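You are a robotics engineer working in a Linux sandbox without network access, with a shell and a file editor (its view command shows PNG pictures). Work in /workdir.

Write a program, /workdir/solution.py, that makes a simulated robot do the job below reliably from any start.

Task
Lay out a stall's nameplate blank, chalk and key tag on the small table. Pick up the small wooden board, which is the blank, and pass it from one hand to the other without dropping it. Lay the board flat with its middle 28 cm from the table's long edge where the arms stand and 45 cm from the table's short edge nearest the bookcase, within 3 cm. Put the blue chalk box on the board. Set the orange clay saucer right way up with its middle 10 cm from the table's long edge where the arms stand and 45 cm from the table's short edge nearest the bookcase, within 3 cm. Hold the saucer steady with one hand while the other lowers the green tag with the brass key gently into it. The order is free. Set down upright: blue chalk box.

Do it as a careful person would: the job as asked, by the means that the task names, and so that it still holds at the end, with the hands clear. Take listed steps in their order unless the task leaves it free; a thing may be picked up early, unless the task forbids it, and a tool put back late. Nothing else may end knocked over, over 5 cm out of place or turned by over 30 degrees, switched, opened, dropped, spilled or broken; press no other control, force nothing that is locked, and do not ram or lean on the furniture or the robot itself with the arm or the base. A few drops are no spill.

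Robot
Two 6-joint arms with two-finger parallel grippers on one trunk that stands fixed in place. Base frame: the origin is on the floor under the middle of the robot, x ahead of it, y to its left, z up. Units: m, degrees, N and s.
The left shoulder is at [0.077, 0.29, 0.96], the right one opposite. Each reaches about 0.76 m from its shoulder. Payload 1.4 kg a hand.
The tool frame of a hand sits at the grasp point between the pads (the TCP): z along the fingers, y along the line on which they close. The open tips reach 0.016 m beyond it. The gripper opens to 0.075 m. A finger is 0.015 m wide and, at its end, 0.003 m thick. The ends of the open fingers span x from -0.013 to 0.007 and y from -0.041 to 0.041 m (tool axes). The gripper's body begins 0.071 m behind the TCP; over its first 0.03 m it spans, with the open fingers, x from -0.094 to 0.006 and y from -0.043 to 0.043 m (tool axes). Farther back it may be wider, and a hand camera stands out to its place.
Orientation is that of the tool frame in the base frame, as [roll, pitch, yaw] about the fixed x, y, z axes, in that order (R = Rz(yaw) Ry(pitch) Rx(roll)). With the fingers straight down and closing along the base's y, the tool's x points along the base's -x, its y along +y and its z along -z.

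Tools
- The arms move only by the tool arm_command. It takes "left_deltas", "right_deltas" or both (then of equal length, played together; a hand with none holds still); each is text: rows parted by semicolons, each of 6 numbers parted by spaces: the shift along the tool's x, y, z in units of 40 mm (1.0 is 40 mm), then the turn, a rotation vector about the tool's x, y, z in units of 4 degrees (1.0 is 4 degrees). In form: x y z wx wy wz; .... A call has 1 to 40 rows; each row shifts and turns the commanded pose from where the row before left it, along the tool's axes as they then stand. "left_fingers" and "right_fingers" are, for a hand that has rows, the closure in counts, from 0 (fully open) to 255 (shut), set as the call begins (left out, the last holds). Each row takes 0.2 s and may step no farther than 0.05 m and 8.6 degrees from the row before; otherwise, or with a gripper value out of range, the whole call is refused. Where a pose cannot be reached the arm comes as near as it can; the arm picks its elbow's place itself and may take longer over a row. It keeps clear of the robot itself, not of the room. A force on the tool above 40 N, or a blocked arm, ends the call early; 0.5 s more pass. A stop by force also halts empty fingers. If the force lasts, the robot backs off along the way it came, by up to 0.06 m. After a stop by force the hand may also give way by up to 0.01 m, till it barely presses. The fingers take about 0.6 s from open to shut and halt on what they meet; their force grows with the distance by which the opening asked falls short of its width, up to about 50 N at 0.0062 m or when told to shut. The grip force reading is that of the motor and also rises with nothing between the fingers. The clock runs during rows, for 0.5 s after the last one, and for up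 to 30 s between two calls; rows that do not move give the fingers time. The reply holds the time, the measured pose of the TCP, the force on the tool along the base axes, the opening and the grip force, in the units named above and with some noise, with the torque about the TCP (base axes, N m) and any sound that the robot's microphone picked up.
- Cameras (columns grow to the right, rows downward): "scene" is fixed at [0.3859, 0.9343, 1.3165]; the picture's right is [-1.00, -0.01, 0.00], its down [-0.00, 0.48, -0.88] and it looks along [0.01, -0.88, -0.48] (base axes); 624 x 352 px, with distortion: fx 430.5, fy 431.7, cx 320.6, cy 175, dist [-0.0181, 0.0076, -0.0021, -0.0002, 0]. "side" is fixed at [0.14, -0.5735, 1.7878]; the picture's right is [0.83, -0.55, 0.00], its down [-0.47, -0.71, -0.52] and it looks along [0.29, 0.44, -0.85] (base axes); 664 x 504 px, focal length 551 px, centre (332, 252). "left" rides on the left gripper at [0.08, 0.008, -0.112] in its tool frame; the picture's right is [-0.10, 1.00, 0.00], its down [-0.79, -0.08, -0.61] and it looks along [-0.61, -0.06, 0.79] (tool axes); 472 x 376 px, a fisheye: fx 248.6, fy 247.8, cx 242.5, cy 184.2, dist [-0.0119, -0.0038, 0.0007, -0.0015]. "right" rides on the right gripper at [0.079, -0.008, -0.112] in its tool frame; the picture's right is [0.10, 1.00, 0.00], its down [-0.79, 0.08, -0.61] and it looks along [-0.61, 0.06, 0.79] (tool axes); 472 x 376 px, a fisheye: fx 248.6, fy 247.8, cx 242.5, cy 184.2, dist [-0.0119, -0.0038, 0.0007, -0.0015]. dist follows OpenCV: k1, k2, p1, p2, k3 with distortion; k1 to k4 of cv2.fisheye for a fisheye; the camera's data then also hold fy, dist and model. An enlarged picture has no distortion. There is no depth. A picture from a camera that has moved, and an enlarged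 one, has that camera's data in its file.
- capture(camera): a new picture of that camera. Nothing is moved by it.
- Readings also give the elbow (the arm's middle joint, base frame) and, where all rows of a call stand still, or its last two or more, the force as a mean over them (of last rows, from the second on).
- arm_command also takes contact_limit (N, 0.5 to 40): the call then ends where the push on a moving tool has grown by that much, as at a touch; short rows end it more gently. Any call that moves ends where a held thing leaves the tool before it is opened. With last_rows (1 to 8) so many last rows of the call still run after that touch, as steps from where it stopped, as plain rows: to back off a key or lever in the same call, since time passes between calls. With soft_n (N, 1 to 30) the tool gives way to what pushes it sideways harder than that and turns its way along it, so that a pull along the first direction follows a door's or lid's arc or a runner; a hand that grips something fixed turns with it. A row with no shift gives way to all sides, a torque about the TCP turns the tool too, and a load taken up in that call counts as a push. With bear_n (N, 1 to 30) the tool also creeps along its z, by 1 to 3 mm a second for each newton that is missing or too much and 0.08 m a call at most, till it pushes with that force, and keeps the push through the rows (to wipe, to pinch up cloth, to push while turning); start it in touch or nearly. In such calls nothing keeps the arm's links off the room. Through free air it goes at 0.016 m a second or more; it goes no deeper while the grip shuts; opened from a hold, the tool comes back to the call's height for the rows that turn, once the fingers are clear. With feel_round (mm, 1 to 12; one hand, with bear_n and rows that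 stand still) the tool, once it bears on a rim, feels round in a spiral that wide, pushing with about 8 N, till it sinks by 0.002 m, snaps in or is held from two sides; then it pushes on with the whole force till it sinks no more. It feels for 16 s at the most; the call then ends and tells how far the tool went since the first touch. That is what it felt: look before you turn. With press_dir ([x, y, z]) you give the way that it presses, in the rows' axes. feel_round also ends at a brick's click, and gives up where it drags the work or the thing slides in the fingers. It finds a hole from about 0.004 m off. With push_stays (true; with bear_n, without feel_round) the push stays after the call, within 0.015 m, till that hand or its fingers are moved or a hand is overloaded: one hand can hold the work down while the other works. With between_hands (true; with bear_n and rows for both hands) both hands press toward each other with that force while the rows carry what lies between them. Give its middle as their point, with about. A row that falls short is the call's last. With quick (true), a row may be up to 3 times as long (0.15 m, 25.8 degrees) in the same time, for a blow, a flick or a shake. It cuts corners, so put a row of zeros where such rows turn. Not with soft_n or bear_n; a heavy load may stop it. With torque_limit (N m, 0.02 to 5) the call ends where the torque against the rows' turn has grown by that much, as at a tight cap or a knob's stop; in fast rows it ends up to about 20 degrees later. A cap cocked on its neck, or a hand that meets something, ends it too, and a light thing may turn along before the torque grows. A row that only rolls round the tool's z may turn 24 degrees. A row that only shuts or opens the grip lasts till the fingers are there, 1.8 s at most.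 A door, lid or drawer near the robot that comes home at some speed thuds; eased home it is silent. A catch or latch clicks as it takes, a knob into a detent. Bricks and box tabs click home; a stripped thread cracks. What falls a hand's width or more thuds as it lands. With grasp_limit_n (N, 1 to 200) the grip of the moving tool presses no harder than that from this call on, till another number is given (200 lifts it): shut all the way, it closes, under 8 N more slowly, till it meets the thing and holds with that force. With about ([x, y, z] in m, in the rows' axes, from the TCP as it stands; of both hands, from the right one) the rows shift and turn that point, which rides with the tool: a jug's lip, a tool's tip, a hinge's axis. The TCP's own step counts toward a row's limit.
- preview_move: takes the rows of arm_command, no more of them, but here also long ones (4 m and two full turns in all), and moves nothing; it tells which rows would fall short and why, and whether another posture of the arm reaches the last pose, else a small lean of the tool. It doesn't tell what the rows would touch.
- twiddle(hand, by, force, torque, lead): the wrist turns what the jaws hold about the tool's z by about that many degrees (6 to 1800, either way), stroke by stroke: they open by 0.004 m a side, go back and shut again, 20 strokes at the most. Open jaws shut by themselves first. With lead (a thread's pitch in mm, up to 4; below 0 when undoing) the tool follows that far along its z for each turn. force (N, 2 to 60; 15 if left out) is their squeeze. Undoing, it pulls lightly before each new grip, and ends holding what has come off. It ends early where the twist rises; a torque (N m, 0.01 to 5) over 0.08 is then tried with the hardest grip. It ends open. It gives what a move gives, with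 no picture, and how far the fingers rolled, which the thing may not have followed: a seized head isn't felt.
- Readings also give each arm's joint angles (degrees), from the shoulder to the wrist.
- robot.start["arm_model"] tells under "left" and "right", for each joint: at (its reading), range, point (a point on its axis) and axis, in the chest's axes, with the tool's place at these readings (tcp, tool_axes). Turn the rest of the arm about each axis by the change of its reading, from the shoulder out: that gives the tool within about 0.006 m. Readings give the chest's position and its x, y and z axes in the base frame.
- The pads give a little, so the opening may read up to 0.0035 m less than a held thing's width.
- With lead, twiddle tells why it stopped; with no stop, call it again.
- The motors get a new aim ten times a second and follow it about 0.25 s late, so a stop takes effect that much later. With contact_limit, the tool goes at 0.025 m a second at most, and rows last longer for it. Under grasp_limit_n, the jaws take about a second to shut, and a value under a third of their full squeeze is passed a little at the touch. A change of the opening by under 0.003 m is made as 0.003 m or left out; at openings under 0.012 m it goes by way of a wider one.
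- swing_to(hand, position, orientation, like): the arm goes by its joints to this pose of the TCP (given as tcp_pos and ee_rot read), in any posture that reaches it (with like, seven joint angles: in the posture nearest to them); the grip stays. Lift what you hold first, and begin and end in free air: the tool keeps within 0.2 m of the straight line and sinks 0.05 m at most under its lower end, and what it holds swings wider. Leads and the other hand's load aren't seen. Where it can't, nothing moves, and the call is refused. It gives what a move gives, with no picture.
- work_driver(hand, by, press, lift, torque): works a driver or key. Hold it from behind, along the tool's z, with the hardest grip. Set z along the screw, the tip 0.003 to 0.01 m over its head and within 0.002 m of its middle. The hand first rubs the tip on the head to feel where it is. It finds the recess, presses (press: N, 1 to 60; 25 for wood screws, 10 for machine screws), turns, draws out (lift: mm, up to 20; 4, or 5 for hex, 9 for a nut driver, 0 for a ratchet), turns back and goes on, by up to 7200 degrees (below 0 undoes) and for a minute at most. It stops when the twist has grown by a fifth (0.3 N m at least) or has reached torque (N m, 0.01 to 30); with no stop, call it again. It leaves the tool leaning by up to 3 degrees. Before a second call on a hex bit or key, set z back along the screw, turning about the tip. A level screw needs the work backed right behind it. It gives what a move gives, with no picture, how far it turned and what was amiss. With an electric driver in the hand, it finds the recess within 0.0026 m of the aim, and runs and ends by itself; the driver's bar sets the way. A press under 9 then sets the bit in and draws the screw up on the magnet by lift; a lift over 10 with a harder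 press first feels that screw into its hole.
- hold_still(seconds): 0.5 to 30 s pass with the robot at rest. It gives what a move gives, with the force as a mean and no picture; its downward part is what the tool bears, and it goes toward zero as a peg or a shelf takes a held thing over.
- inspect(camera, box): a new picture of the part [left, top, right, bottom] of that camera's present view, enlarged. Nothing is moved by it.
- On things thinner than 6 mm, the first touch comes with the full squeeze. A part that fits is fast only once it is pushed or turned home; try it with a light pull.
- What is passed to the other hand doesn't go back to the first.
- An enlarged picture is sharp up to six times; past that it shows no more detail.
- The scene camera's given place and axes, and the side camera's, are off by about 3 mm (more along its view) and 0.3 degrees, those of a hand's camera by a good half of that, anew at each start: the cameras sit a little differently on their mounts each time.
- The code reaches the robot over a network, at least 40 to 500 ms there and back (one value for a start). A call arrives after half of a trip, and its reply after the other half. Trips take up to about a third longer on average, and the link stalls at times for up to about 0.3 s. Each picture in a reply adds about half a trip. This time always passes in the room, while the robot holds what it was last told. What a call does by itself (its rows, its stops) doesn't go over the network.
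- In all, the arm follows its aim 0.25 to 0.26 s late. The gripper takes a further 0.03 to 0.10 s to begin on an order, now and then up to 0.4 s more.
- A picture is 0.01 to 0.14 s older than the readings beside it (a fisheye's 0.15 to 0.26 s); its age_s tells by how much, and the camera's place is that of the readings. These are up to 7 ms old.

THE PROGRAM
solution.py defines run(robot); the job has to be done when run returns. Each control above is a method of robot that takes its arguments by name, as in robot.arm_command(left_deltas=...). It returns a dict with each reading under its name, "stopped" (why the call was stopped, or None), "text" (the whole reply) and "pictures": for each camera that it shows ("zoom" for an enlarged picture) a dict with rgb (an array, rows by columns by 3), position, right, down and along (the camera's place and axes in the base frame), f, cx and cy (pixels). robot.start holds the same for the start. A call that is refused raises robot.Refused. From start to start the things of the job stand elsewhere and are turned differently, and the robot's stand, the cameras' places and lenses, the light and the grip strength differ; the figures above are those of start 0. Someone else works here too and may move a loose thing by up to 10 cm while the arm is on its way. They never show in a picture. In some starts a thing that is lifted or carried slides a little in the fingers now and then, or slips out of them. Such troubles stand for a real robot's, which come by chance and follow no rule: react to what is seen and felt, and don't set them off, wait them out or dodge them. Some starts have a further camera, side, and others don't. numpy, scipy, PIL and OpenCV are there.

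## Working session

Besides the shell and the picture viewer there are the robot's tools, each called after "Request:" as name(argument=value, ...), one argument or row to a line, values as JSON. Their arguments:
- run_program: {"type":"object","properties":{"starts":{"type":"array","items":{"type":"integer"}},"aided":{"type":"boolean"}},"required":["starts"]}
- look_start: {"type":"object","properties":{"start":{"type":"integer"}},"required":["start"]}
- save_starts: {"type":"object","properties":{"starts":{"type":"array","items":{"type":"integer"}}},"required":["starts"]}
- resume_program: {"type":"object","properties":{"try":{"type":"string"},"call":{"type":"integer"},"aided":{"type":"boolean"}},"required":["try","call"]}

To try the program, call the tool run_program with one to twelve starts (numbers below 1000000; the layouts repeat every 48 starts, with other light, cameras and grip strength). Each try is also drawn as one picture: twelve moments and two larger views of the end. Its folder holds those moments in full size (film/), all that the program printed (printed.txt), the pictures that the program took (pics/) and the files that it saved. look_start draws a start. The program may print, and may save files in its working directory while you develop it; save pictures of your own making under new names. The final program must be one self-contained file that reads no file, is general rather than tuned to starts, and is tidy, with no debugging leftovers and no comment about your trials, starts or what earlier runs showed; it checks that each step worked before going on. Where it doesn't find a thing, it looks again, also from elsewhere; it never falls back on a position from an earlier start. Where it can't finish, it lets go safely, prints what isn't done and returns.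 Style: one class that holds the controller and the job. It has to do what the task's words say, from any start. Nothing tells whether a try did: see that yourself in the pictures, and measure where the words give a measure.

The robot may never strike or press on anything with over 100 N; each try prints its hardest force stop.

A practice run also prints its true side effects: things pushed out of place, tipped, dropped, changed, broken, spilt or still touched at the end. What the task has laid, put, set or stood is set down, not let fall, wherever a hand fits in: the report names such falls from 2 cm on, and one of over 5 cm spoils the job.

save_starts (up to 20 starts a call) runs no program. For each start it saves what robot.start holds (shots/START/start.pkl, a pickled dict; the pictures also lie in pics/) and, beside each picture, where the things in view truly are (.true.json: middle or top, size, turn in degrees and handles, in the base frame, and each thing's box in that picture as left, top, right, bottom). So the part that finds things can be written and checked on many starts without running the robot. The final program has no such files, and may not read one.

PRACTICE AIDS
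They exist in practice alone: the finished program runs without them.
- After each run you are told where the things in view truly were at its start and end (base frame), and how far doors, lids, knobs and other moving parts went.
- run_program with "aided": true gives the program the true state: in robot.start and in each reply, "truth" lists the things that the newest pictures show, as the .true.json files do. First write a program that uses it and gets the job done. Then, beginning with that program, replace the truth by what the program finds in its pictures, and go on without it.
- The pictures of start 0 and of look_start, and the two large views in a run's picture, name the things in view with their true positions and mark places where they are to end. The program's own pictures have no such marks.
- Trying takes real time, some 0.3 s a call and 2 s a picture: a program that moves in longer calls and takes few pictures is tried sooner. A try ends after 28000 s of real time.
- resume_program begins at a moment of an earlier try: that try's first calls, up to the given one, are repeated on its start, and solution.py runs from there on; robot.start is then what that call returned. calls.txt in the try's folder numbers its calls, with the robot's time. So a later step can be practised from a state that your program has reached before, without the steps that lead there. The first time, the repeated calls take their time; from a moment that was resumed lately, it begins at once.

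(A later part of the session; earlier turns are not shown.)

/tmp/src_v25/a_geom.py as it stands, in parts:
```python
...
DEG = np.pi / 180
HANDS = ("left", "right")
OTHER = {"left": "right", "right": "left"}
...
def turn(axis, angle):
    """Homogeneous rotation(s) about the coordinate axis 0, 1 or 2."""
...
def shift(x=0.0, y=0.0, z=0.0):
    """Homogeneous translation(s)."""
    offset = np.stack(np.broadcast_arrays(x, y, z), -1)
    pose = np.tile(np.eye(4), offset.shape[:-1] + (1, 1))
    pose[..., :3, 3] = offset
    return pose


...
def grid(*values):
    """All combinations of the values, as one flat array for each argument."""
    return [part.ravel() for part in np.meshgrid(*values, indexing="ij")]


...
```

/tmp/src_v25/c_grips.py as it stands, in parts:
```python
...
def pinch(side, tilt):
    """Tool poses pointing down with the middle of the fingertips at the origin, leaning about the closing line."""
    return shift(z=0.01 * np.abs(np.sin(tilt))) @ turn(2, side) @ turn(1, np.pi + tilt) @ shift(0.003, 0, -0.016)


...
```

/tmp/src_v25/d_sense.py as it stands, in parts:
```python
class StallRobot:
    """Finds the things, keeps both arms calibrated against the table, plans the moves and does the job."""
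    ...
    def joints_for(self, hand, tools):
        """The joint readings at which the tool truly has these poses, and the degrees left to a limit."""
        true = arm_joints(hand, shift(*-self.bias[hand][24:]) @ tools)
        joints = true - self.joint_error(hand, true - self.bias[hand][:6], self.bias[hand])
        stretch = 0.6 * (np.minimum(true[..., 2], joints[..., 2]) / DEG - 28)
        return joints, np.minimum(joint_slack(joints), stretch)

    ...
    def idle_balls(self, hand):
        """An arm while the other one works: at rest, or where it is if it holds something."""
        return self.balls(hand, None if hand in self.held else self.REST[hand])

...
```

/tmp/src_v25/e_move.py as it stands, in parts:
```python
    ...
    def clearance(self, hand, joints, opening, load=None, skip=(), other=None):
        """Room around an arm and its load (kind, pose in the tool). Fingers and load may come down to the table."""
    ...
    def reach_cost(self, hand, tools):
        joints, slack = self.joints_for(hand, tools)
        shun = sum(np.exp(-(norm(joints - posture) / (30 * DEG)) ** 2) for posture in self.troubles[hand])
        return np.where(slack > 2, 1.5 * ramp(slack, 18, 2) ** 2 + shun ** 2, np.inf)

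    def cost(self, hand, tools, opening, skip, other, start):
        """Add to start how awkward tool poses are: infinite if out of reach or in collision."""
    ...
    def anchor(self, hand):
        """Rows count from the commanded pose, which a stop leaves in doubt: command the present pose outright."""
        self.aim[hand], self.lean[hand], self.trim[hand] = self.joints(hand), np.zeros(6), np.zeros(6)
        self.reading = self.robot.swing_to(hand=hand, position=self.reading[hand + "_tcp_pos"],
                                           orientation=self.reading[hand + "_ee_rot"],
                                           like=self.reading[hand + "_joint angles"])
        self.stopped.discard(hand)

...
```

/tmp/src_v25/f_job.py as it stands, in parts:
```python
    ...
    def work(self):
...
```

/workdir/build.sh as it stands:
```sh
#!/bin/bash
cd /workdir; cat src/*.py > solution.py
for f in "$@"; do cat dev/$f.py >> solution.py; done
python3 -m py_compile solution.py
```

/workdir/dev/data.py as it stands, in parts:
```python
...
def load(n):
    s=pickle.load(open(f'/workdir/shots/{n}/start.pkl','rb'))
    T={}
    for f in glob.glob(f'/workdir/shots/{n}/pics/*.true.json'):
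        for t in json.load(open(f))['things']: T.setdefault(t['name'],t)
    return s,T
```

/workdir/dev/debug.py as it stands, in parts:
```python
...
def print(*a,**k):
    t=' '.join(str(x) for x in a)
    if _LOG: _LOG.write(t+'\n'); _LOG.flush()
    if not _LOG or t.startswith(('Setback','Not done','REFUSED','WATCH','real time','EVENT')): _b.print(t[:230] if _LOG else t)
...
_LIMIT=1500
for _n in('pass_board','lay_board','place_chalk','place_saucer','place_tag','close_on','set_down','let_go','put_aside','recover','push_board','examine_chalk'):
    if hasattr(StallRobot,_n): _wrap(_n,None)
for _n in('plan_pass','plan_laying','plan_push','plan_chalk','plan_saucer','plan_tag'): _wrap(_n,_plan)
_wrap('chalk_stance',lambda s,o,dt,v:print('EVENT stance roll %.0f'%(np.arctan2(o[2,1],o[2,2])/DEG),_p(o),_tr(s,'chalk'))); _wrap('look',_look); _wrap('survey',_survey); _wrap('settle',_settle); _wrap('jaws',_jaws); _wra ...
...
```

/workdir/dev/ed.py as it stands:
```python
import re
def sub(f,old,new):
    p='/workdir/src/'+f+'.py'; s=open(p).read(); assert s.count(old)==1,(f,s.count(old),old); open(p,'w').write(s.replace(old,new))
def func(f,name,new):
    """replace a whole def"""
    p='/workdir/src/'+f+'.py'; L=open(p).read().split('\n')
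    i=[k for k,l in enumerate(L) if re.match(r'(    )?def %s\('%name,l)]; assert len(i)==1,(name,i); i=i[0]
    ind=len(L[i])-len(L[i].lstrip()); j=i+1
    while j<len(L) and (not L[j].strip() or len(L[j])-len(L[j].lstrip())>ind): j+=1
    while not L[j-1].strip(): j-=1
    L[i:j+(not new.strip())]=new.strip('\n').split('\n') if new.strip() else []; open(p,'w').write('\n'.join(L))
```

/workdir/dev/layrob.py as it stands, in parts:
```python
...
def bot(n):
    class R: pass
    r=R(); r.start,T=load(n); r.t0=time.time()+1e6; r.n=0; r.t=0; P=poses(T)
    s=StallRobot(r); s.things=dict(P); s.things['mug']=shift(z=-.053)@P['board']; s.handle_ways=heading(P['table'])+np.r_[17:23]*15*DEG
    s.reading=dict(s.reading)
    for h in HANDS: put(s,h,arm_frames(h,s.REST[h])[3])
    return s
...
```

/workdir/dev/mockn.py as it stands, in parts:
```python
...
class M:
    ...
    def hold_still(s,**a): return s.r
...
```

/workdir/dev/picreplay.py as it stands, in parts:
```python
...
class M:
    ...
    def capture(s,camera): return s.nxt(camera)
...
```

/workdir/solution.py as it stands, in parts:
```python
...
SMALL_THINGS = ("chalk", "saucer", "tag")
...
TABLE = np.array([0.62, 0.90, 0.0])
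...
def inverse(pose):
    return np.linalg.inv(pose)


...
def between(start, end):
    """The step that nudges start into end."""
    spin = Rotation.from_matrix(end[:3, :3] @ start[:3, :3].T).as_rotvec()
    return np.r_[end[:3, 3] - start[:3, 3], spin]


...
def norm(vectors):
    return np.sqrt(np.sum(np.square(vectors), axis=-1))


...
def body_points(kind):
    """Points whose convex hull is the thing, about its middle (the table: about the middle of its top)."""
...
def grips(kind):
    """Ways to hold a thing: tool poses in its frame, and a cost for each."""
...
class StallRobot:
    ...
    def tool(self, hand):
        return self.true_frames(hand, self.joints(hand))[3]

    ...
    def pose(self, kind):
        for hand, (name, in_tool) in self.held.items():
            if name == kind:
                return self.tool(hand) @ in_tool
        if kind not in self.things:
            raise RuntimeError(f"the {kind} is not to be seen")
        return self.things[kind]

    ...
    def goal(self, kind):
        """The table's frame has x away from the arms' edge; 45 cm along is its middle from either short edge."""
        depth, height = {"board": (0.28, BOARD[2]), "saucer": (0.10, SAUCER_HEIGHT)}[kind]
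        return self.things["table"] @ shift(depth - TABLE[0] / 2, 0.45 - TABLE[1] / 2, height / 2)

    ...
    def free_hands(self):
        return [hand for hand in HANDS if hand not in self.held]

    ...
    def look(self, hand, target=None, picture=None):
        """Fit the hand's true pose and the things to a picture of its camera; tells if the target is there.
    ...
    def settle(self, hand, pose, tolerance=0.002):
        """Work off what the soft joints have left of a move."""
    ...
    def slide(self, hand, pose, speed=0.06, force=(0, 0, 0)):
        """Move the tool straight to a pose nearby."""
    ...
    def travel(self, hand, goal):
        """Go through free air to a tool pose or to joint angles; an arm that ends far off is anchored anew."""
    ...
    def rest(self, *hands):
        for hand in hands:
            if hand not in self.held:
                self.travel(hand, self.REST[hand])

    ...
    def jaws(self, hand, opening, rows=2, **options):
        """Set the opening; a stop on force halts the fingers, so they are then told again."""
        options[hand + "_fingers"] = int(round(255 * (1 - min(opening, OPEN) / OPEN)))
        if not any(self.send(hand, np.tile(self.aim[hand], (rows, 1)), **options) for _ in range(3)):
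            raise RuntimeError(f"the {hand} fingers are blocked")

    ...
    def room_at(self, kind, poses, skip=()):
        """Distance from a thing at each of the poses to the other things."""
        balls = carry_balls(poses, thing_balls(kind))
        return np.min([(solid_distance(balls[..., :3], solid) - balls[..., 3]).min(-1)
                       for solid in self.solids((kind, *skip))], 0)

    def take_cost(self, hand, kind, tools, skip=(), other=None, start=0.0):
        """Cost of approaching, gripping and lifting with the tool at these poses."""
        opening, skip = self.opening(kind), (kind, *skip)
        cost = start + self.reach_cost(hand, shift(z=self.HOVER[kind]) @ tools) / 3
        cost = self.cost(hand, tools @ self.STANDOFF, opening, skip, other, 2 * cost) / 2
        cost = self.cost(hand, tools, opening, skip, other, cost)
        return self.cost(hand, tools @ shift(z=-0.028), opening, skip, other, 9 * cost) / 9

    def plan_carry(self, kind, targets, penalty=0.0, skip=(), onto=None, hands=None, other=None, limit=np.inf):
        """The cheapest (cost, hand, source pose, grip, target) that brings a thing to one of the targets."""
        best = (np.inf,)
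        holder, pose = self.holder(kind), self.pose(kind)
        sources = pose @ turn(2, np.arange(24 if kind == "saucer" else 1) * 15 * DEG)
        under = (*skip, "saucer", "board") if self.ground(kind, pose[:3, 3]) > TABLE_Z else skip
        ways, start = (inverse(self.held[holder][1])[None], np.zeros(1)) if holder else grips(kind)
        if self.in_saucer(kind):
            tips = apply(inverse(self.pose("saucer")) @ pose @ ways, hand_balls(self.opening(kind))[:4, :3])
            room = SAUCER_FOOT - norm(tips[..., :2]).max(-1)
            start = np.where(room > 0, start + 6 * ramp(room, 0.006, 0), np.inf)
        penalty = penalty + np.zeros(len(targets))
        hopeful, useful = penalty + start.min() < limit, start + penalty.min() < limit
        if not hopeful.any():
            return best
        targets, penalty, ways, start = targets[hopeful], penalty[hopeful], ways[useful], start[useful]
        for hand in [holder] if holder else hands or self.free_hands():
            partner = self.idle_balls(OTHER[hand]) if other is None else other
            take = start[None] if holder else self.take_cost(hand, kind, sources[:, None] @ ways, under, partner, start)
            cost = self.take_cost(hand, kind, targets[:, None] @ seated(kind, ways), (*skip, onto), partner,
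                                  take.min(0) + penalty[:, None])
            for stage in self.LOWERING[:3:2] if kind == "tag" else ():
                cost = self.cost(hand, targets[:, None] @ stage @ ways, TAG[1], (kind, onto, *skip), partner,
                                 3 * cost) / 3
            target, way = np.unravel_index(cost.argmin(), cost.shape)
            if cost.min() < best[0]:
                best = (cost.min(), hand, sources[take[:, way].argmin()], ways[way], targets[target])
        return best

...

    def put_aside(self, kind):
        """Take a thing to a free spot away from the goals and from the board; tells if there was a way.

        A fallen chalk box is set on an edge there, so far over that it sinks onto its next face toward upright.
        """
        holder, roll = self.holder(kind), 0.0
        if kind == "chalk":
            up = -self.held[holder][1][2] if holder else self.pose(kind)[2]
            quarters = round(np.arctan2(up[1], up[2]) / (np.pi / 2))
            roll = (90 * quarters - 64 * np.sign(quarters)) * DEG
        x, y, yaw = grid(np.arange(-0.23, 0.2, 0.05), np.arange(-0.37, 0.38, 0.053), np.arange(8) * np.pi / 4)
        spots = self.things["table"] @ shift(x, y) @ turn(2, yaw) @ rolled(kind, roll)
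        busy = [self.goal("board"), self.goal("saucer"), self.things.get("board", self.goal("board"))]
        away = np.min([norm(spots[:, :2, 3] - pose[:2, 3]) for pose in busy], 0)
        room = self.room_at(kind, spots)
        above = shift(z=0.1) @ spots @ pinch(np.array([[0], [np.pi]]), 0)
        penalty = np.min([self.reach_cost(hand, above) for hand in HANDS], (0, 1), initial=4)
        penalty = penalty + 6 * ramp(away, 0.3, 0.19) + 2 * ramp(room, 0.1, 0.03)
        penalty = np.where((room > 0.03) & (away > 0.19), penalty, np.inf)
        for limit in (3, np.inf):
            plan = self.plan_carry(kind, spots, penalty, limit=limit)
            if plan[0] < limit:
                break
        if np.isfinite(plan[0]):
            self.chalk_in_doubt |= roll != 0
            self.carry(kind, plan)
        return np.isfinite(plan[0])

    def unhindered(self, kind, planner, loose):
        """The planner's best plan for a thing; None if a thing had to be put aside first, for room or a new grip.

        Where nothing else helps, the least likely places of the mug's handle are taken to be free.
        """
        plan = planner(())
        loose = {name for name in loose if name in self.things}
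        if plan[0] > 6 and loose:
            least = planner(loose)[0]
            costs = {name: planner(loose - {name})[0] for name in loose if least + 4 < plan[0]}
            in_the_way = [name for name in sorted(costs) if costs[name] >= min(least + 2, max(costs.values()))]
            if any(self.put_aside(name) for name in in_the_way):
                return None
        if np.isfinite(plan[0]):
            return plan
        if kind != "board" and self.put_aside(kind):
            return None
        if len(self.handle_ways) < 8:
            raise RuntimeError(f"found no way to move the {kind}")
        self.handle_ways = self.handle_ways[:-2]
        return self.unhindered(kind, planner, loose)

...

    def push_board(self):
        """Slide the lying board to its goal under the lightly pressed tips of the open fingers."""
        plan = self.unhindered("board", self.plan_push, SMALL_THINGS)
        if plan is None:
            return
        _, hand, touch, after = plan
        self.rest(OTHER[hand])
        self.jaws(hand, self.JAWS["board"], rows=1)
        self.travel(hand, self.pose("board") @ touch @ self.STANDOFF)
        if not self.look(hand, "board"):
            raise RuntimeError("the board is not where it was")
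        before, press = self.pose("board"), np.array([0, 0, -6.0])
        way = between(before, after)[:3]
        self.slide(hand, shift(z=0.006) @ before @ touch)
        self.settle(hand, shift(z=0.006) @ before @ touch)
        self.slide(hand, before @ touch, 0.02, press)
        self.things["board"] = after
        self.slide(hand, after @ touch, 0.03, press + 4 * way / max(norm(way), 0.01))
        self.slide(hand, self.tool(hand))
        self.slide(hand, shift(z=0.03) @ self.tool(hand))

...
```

View /workdir/runs/030_start2217/film.png

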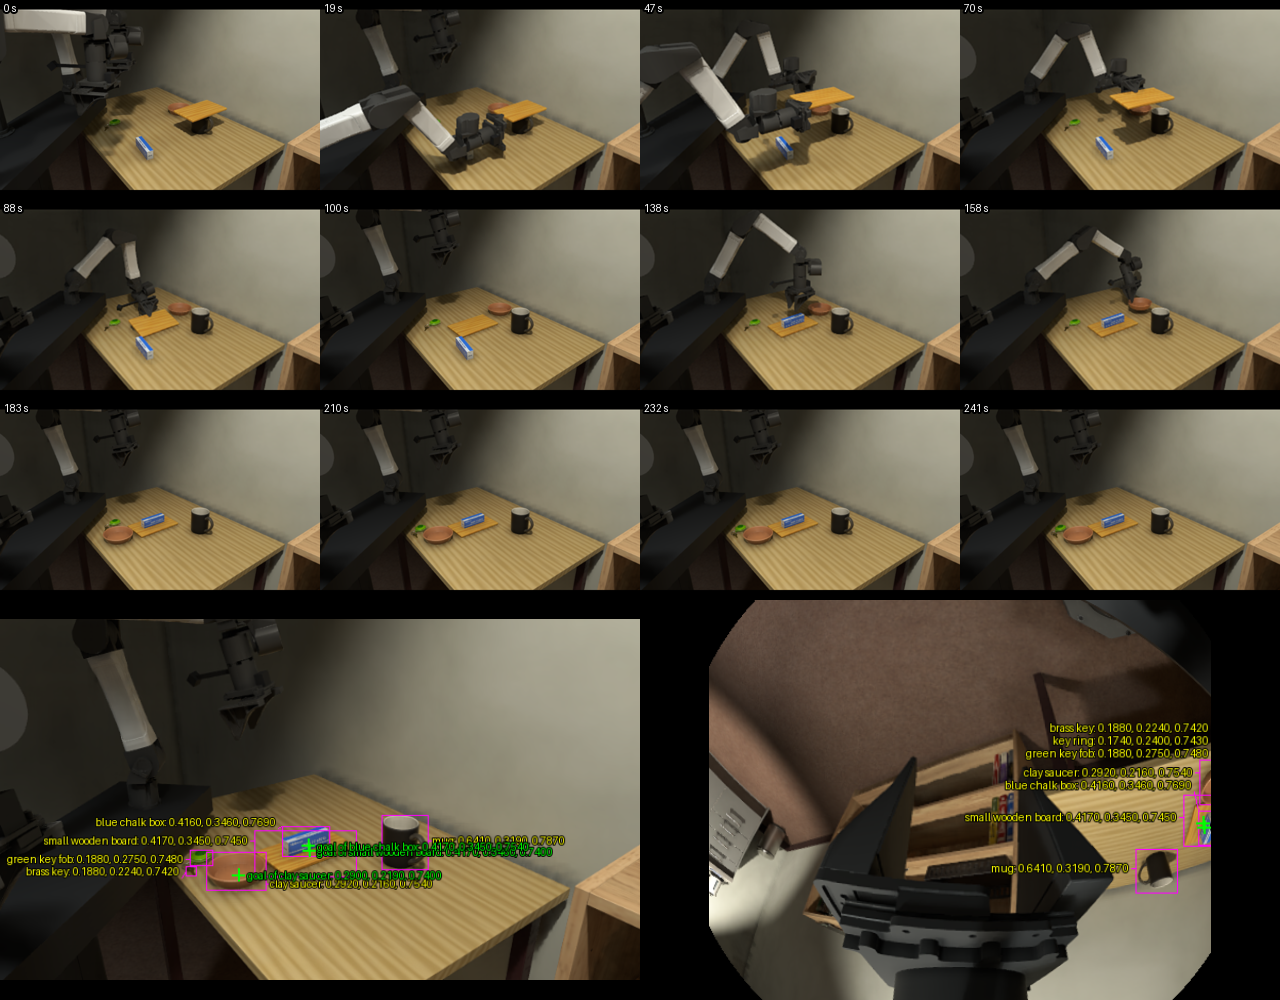

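```bash
cd /workdir && export OMP_NUM_THREADS=1 OPENBLAS_NUM_THREADS=1 && cd dev && cat > tagreach.py <<'EOF'
from layrob import *
s=bot(9); s.things['board']=shift(.417,.345,.7455)@turn(2,46*DEG); s.things['chalk']=shift(.416,.346,.769)@turn(2,46*DEG); s.things['saucer']=shift(.292,.216,.754)
s.things['tag']=shift(.188,.275,.747)@turn(2,(69-180)*DEG)
side,tilt,skew,lean=grid([0,np.pi],np.arange(-64,65,8)*DEG,np.array([-90,-70,-55,-40,-30,-18,0,18,30,40,55,70])*DEG,np.array([-20,-10,0,10,20])*DEG)
W=shift(z=-.0065+.036*np.abs(np.sin(lean)))@turn(2,side+skew)@turn(0,lean)@pinch(0*side,tilt)
T=s.things['tag']@W
for h in HANDS:
    o=s.idle_balls(OTHER[h]); r={}
    for name,P in (('at',T),('back28',T@shift(z=-.028)),('standoff',T@s.STANDOFF),('up40',shift(z=.04)@T),('hover',shift(z=.095)@T)):
        r[name]=np.isfinite(s.cost(h,P,.068,('tag',),o,np.zeros(len(T))))
        print(h,name,'reach',np.isfinite(s.reach_cost(h,P)).sum(),'free',r[name].sum())
    for i in np.flatnonzero(r['at']&(lean==0))[:30]:
        j,sl=s.joints_for(h,T[i]); print('  side %.0f tilt %.0f skew %.0f'%(side[i]/DEG,tilt[i]/DEG,skew[i]/DEG),(j/DEG).round(),'gap %.0f'%(1000*s.clearance(h,j,.068,None,('tag',),o)),[k for k in r if r[k][i]])
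EOF
timeout 200 python3 tagreach.py
```

```text
left at reach 976 free 29
left back28 reach 1007 free 132
left standoff reach 1047 free 246
left up40 reach 1038 free 94
left hover reach 1192 free 75
  side 180 tilt 32 skew -30 [ 14.  36. 135.  39. -13. -22.] gap 2 ['at', 'back28', 'standoff', 'up40']
  side 180 tilt 40 skew -18 [ 22.  42. 132.  43. -18. -23.] gap 7 ['at', 'back28', 'standoff']
right at reach 323 free 1
right back28 reach 333 free 13
right standoff reach 343 free 42
right up40 reach 319 free 5
right hover reach 293 free 4
```

```bash
cd /workdir/dev && export OMP_NUM_THREADS=1 OPENBLAS_NUM_THREADS=1 && grep -B3 -A3 hold_still ../runs/030_start2251/calls.txt | tr '\n' ';'; python3 - <<'EOF'
from ed import *
func('f_job','plan_push','''
    def plan_shove(self, kind, tracks, start, spots, skip=()):
        """The cheapest (cost, hand, tool's pose on a lying thing, its pose after) to slide it along one of the tracks."""
        along, side, tilt = grid(spots, np.arange(24) * 15 * DEG, np.arange(-50, 51, 10) * DEG)
        touch = shift(along, 0, body_points(kind)[:, 2].max()) @ pinch(side, tilt)
        best = (np.inf,)
        for hand in self.free_hands():
            cost = start[:, None] + tilt ** 2 + 20 * np.abs(along)
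            for poses in tracks:
                cost = self.take_cost(hand, kind, poses[:, None] @ touch, skip, self.idle_balls(OTHER[hand]),
                                      len(tracks) * cost) / len(tracks)
            track, way = np.unravel_index(cost.argmin(), cost.shape)
            if cost.min() < best[0]:
                best = (cost.min(), hand, touch[way], tracks[-1, track])
        return best

    def plan_push(self, skip):
        """A shove that brings the lying board to its goal."""
        board, parts, spins = self.pose("board"), np.linspace(0, 1, 5)[:, None], np.arange(-45, 46, 15) * DEG
        x, y = between(board, self.goal("board"))[:2]
        tracks = shift(x * parts, y * parts) @ board @ turn(2, spins * parts)
        start = np.where(self.room_at("board", tracks[1:], skip).min(0) > 0.005, 3 * np.abs(spins), np.inf)
        return self.plan_shove("board", tracks, start, [-0.05, 0, 0.05], skip)

    def plan_freeing(self):
        """A shove that brings the tag from where no hand can grip it to where one can."""
        way, length = grid(np.arange(12) * 30 * DEG, [0.04, 0.08])
        along = length * np.linspace(0, 1, 3)[:, None]
        tracks = shift(along * np.cos(way), along * np.sin(way)) @ self.pose("tag")
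        ways, awkward = grips("tag")
        take = np.min([self.take_cost(hand, "tag", tracks[-1, :, None] @ ways, (), self.idle_balls(OTHER[hand]), awkward)
                       for hand in HANDS], (0, 2))
        inside = (np.abs((inverse(self.things["table"]) @ tracks[-1])[:, :2, 3]) < TABLE[:2] / 2 - 0.05).all(1)
        free = inside & (self.room_at("tag", tracks[1:]).min(0) > 0.003)
        return self.plan_shove("tag", tracks, np.where(free, take, np.inf), [0])
''')
func('f_job','push_board','''
    def push_board(self):
        plan = self.unhindered("board", self.plan_push, SMALL_THINGS)
        if plan:
            self.shove("board", plan)
''')
sub('f_job','''    def put_aside(self, kind):
''','''    def shove(self, kind, plan):
        """Carry out a plan of plan_shove: slide the thing under the lightly pressed fingertips."""
        _, hand, touch, after = plan
        self.rest(OTHER[hand])
        self.jaws(hand, self.JAWS[kind] if kind == "board" else 0.012, rows=1)
        self.travel(hand, self.pose(kind) @ touch @ self.STANDOFF)
        if not self.look(hand, kind):
            raise RuntimeError(f"the {kind} is not where it was")
        before, press = self.pose(kind), np.array([0, 0, -6.0])
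        way = between(before, after)[:3]
        self.slide(hand, shift(z=0.006) @ before @ touch)
        self.settle(hand, shift(z=0.006) @ before @ touch)
        self.slide(hand, before @ touch, 0.02, press)
        self.things[kind] = after
        self.slide(hand, after @ touch, 0.03, press + 4 * way / max(norm(way), 0.01))
        self.slide(hand, self.tool(hand))
        self.slide(hand, shift(z=0.03) @ self.tool(hand))

    def put_aside(self, kind):
''')
sub('f_job','''            return None
        if len(self.handle_ways) < 8:
''','''            return None
        plan = self.plan_freeing() if kind == "tag" and not self.held else plan
        if np.isfinite(plan[0]):
            self.shove(kind, plan)
            return None
        if len(self.handle_ways) < 8:
''')
sub('f_job','''            take = start[None] if holder else self.take_cost(hand, kind, sources[:, None] @ ways, under, partner, start)
''','''            take = start[None]
            if not holder:
                tools = sources[:, None] @ ways
                take = self.take_cost(hand, kind, tools, under, partner, start)
                take = self.cost(hand, shift(z=self.HOVER[kind]) @ tools, self.THICKNESS[kind][1], (kind, *under),
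                                 partner, 9 * take) / 9
''')
sub('f_job','''"""The cheapest (cost, hand, tool's pose on a lying thing, its pose after) to slide it along one of the tracks."""''','''"""The cheapest (cost, hand, tool's pose on a lying thing, its pose after) to slide it along a track."""''')
sub('f_job','''        take = np.min([self.take_cost(hand, "tag", tracks[-1, :, None] @ ways, (), self.idle_balls(OTHER[hand]), awkward)
                       for hand in HANDS], (0, 2))''','''        take = np.min([self.take_cost(h, "tag", tracks[-1, :, None] @ ways, (), self.idle_balls(OTHER[h]), awkward)
                       for h in HANDS], (0, 2))''')
s=open('debug.py').read(); s=s.replace("'push_board','examine_chalk')","'push_board','examine_chalk','shove')").replace("'plan_saucer','plan_tag')","'plan_saucer','plan_tag','plan_freeing')"); open('debug.py','w').write(s)
EOF
cd .. && ./build.sh && awk 'length>120' solution.py; ./build.sh debug; cd dev
E="s.passed=True; s.things['board']=s.goal('board'); s.things['chalk']=s.goal('board')@shift(z=.0235); s.things['saucer']=s.goal('saucer'); s._moved=1; "
(W=80 timeout 500 python3 mockn.py "[9,57,105]" q "$E s.things['tag']=shift(.188,.275,.747)@turn(2,-111*DEG)" > /tmp/m1.txt & W=80 timeout 500 python3 mockn.py "[9+48*k for k in range(3,11)]" q "$E a=m.rng.uniform(2.2,4.4); r=m.rng.uniform(.05,.1); s.things['tag']=shift(r*np.cos(a),r*np.sin(a))@s.things['tag']@turn(2,m.rng.uniform(-.6,.6)); print('Setback at',(s.things['tag'][:2,3]*1000).round())" > /tmp/m2.txt; wait); cat /tmp/m1.txt /tmp/m2.txt | cut -c1-230
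```

```text
72 127.0 s arm_command;73 127.4 s capture;74 129.4 s arm_command;75 131.3 s hold_still;76 132.8 s arm_command;77 135.8 s arm_command;78 141.5 s arm_command;9 calls 34 81s cpu 8 infs PARK-tag 3.34l 5.16l 1.62l 
57 calls 34 85s cpu 8 infs PARK-tag 2.20l 1.93l 1.28l 
105 calls 34 85s cpu 9 infs PARK-tag 2.17l 1.87l 1.09l 
153 calls 34 83s cpu 9 infs PARK-tag 2.54l 6.31l 3.64l ['Setback at [200. 274.]']
201 calls 35 89s cpu 10 infs PARK-tag 2.18l 3.50l 0.82l ['Setback at [209. 271.]']
249 calls 34 83s cpu 8 infs PARK-tag 5.82l 4.57l 2.05l ['Setback at [193. 253.]']
297 calls 26 65s cpu 4 18.72l 2.09l ['Setback at [188. 388.]']
345 calls 35 89s cpu 10 infs PARK-tag 1.60l 3.39l 0.77l ['Setback at [172. 311.]']
393 calls 34 82s cpu 11 infs PARK-tag 1.51l 4.04l 3.10l ['Setback at [170. 350.]']
441 calls 34 82s cpu 10 infs PARK-tag 0.94l 4.21l infs ['Setback at [165. 380.]']
489 calls 43 101s cpu 15 infs PARK-tag infs infs PARK-tag infs infs PARK-tag 24.68l infs PARK-tag 1.56l 4 ['Setback at [152. 304.]', 'Setback: found no way to move the tag']
```

```bash
cd /workdir && awk '$2>180 && $2<215' runs/030_start2217/calls.txt | tr '\n' ';'; ls runs/030_start2217/pics | head -8 | tr '\n' ' '; cat > dev/resume2.py <<'EOF'
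def _main(tap):
    P={}
    for c in('scene','side','left','right'):
        try: P[c]=tap.capture(camera=c)['pictures'][c]
        except tap.Refused: pass
    tap.start=dict(tap.hold_still(seconds=.5),pictures=P)
    s=StallRobot(tap); s.passed=True
    for h in HANDS: s.anchor(h)
    if 'mug' in tap.truth: s.things['mug']=shift(*tap.truth['mug']['centre'])
    s.work()
EOF
./build.sh debug resume2
```

```text
113 183.3 s arm_command;114 183.5 s capture;115 183.8 s capture;116 184.1 s capture;117 184.5 s capture;118 188.9 s arm_command;119 192.3 s arm_command;120 192.5 s capture;121 194.6 s hold_still;122 195.8 s arm_command;123 198.1 s arm_command;124 201.6 s arm_command;125 202.5 s swing_to;126 202.6 s capture;127 202.9 s capture;128 203.2 s capture;129 203.8 s capture;130 205.1 s inspect;131 205.4 s inspect;132 209.7 s hold_still;133 209.8 s capture;134 210.1 s capture;135 210.4 s capture;136 210.9 s capture;000_left.json 000_left.png 000_right.json 000_right.png 000_scene.json 000_scene.png 000_side.json 000_side.png 
```

Request:
resume_program(
  try="030_start2217",
  call=125,
  aided=true,
)

```text
start 2217: the program ran to its end; ended at 328 s after 71 calls; force stops 0; side effects: none; picture: runs/031_start2217/film.png
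truly, at the start (base frame, m): small wooden board middle [0.629, 0.332, 0.84], turned -135.0 degrees; side table top top [0.438, 0.368, 0.74], turned 135.0 degrees; blue chalk box middle [0.421, 0.137, 0.758], turned -54.0 degrees; clay saucer middle [0.525, 0.519, 0.754], turned 151.0 degrees; green key fob middle [0.232, 0.341, 0.748], turned 54.0 degrees; key ring middle [0.209, 0.31, 0.743], turned to 1.9 degrees (shut -100.0, open 100.0); brass key middle [0.211, 0.29, 0.742], turned to 1.1 degrees (shut -125.0, open 45.0); mug middle [0.641, 0.319, 0.787], turned -45.0 degrees
truly, at the end (base frame, m): small wooden board middle [0.417, 0.345, 0.745], turned -134.0 degrees; side table top top [0.438, 0.368, 0.74], turned 135.0 degrees; blue chalk box middle [0.416, 0.346, 0.769], turned 46.0 degrees; clay saucer middle [0.295, 0.217, 0.754], turned -43.0 degrees; green key fob middle [0.305, 0.229, 0.753], turned 105.0 degrees; key ring middle [0.315, 0.192, 0.748], turned to 2.0 degrees (shut -100.0, open 100.0); brass key middle [0.296, 0.184, 0.747], turned to -125.0 degrees (shut -125.0, open 45.0); mug middle [0.641, 0.319, 0.787], turned -45.0 degrees
truly, parts that move: key ring turns from -100 (shut) to 100 (open) degrees: 1.9 at the start, -100 to 2 on the way, 2 at the end; brass key turns from -125 (shut) to 45 (open) degrees: 1.1 at the start, -125 to 45 on the way, -125 at the end
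EVENT stance roll -0 [416 342 769] yaw 45 tilt 0  TRUE [0.416, 0.346, 0.769] yaw 46.0 tilt 0
real time 188 cpu 18
```

```bash
cd /workdir && grep -n "shove\|plan \|look left tag\|put_aside\|settle" runs/031_start2217/log.txt | sed 's/err \[[^]]*\]//' | cut -c1-170 | head -14; python3 - <<'EOF'
import pickle,numpy as np
S,L=pickle.load(open('/workdir/runs/031_start2217/log.pkl','rb'))
print('largest force read',max(np.linalg.norm(o['left_force']) for k,a,o in L if 'left_force' in o).round(1))
EOF
export OMP_NUM_THREADS=1 OPENBLAS_NUM_THREADS=1; ./build.sh debug; cd dev; (timeout 1500 python3 mockn.py "range(48,72)" q > /tmp/m1.txt 2>&1; NOLAY=1 timeout 300 python3 mockn.py "[21,36]" q >> /tmp/m1.txt 2>&1 ) & (timeout 1500 python3 mockn.py "range(72,96)" q > /tmp/m2.txt 2>&1; W=60 timeout 300 python3 mockn.py "[0,9,26]" q "s.passed=True; s.things['board']=s.goal('board')@shift(.05,-.01)" >> /tmp/m2.txt 2>&1); wait; cat /tmp/m1.txt /tmp/m2.txt | wc -l; cat /tmp/m1.txt /tmp/m2.txt | grep "\[" | cut -c1-250; tail -3 /tmp/m2.txt; cat /tmp/m1.txt /tmp/m2.txt | awk '{if($6>m)m=$6; s+=$6; if($3>c)c=$3} END{print "cpu mean",s/NR,"max",m,"most calls",c}'
```

```text
14:   plan inf  skip ((),) (0.2s)
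15:[#20 225s] put_aside tag
16:   plan 1.48 left skip () (1.4s)
17:[#20 225s] shove tag
18:   #23 look left tag True  w 13.6 [188 273 747] yaw -112 tilt 0 TRUE [0.188, 0.275, 0.748] yaw 69.0 tilt 0 
23:   plan 1.71 left skip ((),) (2.1s)
25:   #36 look left tag True  w 67.9 [227 339 747] yaw -116 tilt 0 TRUE [0.226, 0.342, 0.748] yaw 65.0 tilt 0 
26:   #38 look left tag True  w 67.9 [227 339 747] yaw -115 tilt 0 TRUE [0.226, 0.342, 0.748] yaw 65.0 tilt 0 
27:   #40 look left tag True  w 67.9 [227 340 747] yaw -117 tilt 0 TRUE [0.226, 0.342, 0.748] yaw 65.0 tilt 0 
29:   #44 look left tag True  w 40.5 [229 340 840] yaw -116 tilt 0 TRUE [0.228, 0.342, 0.843] yaw 64.0 tilt 0 inhand [ 0.1 -0.1  1.  -0.   0.2 -0.3]
30:   plan 1.07 left skip ((),) (0.4s)
37:   #55 look left tag True  w 40.5 [299 228 849] yaw -74 tilt 1 TRUE [0.301, 0.228, 0.851] yaw 105.0 tilt 1 inhand [ 1.6 -0.6  0.6  0.   0.1 -0.7]
largest force read 9.6
53
21 calls 94 207s cpu 20  ['Setback: found no way to move the board']
36 calls 95 215s cpu 20  ['Setback: found no way to move the board']
0 calls 58 137s cpu 14 0.27r 0.21r 0.00l 1.20l 1.07l 
9 calls 77 179s cpu 49 infs 0.00l infs 0.00l 0.00l PARK-saucer 0.00l 0.00l 0.19l 0. 
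26 calls 65 155s cpu 18 0.12l 0.09l 0.84l 0.00l 4.97l 2.44l 
cpu mean 20.5094 max 49 most calls 95
```

```bash
cd /workdir && ./build.sh && awk 'length>120' solution.py | wc -l && grep -c "development\|_Tap\|pickle\|imwrite\|truth" solution.py; tail -3 solution.py; md5sum solution.py; rm -rf /tmp/src_v26; cp -r src /tmp/src_v26; cp solution.py /tmp/solution_032.py
```

```text
0
0

def run(robot):
    StallRobot(robot).work()
5d39f383addab76d9b339d04b523843f  solution.py
```

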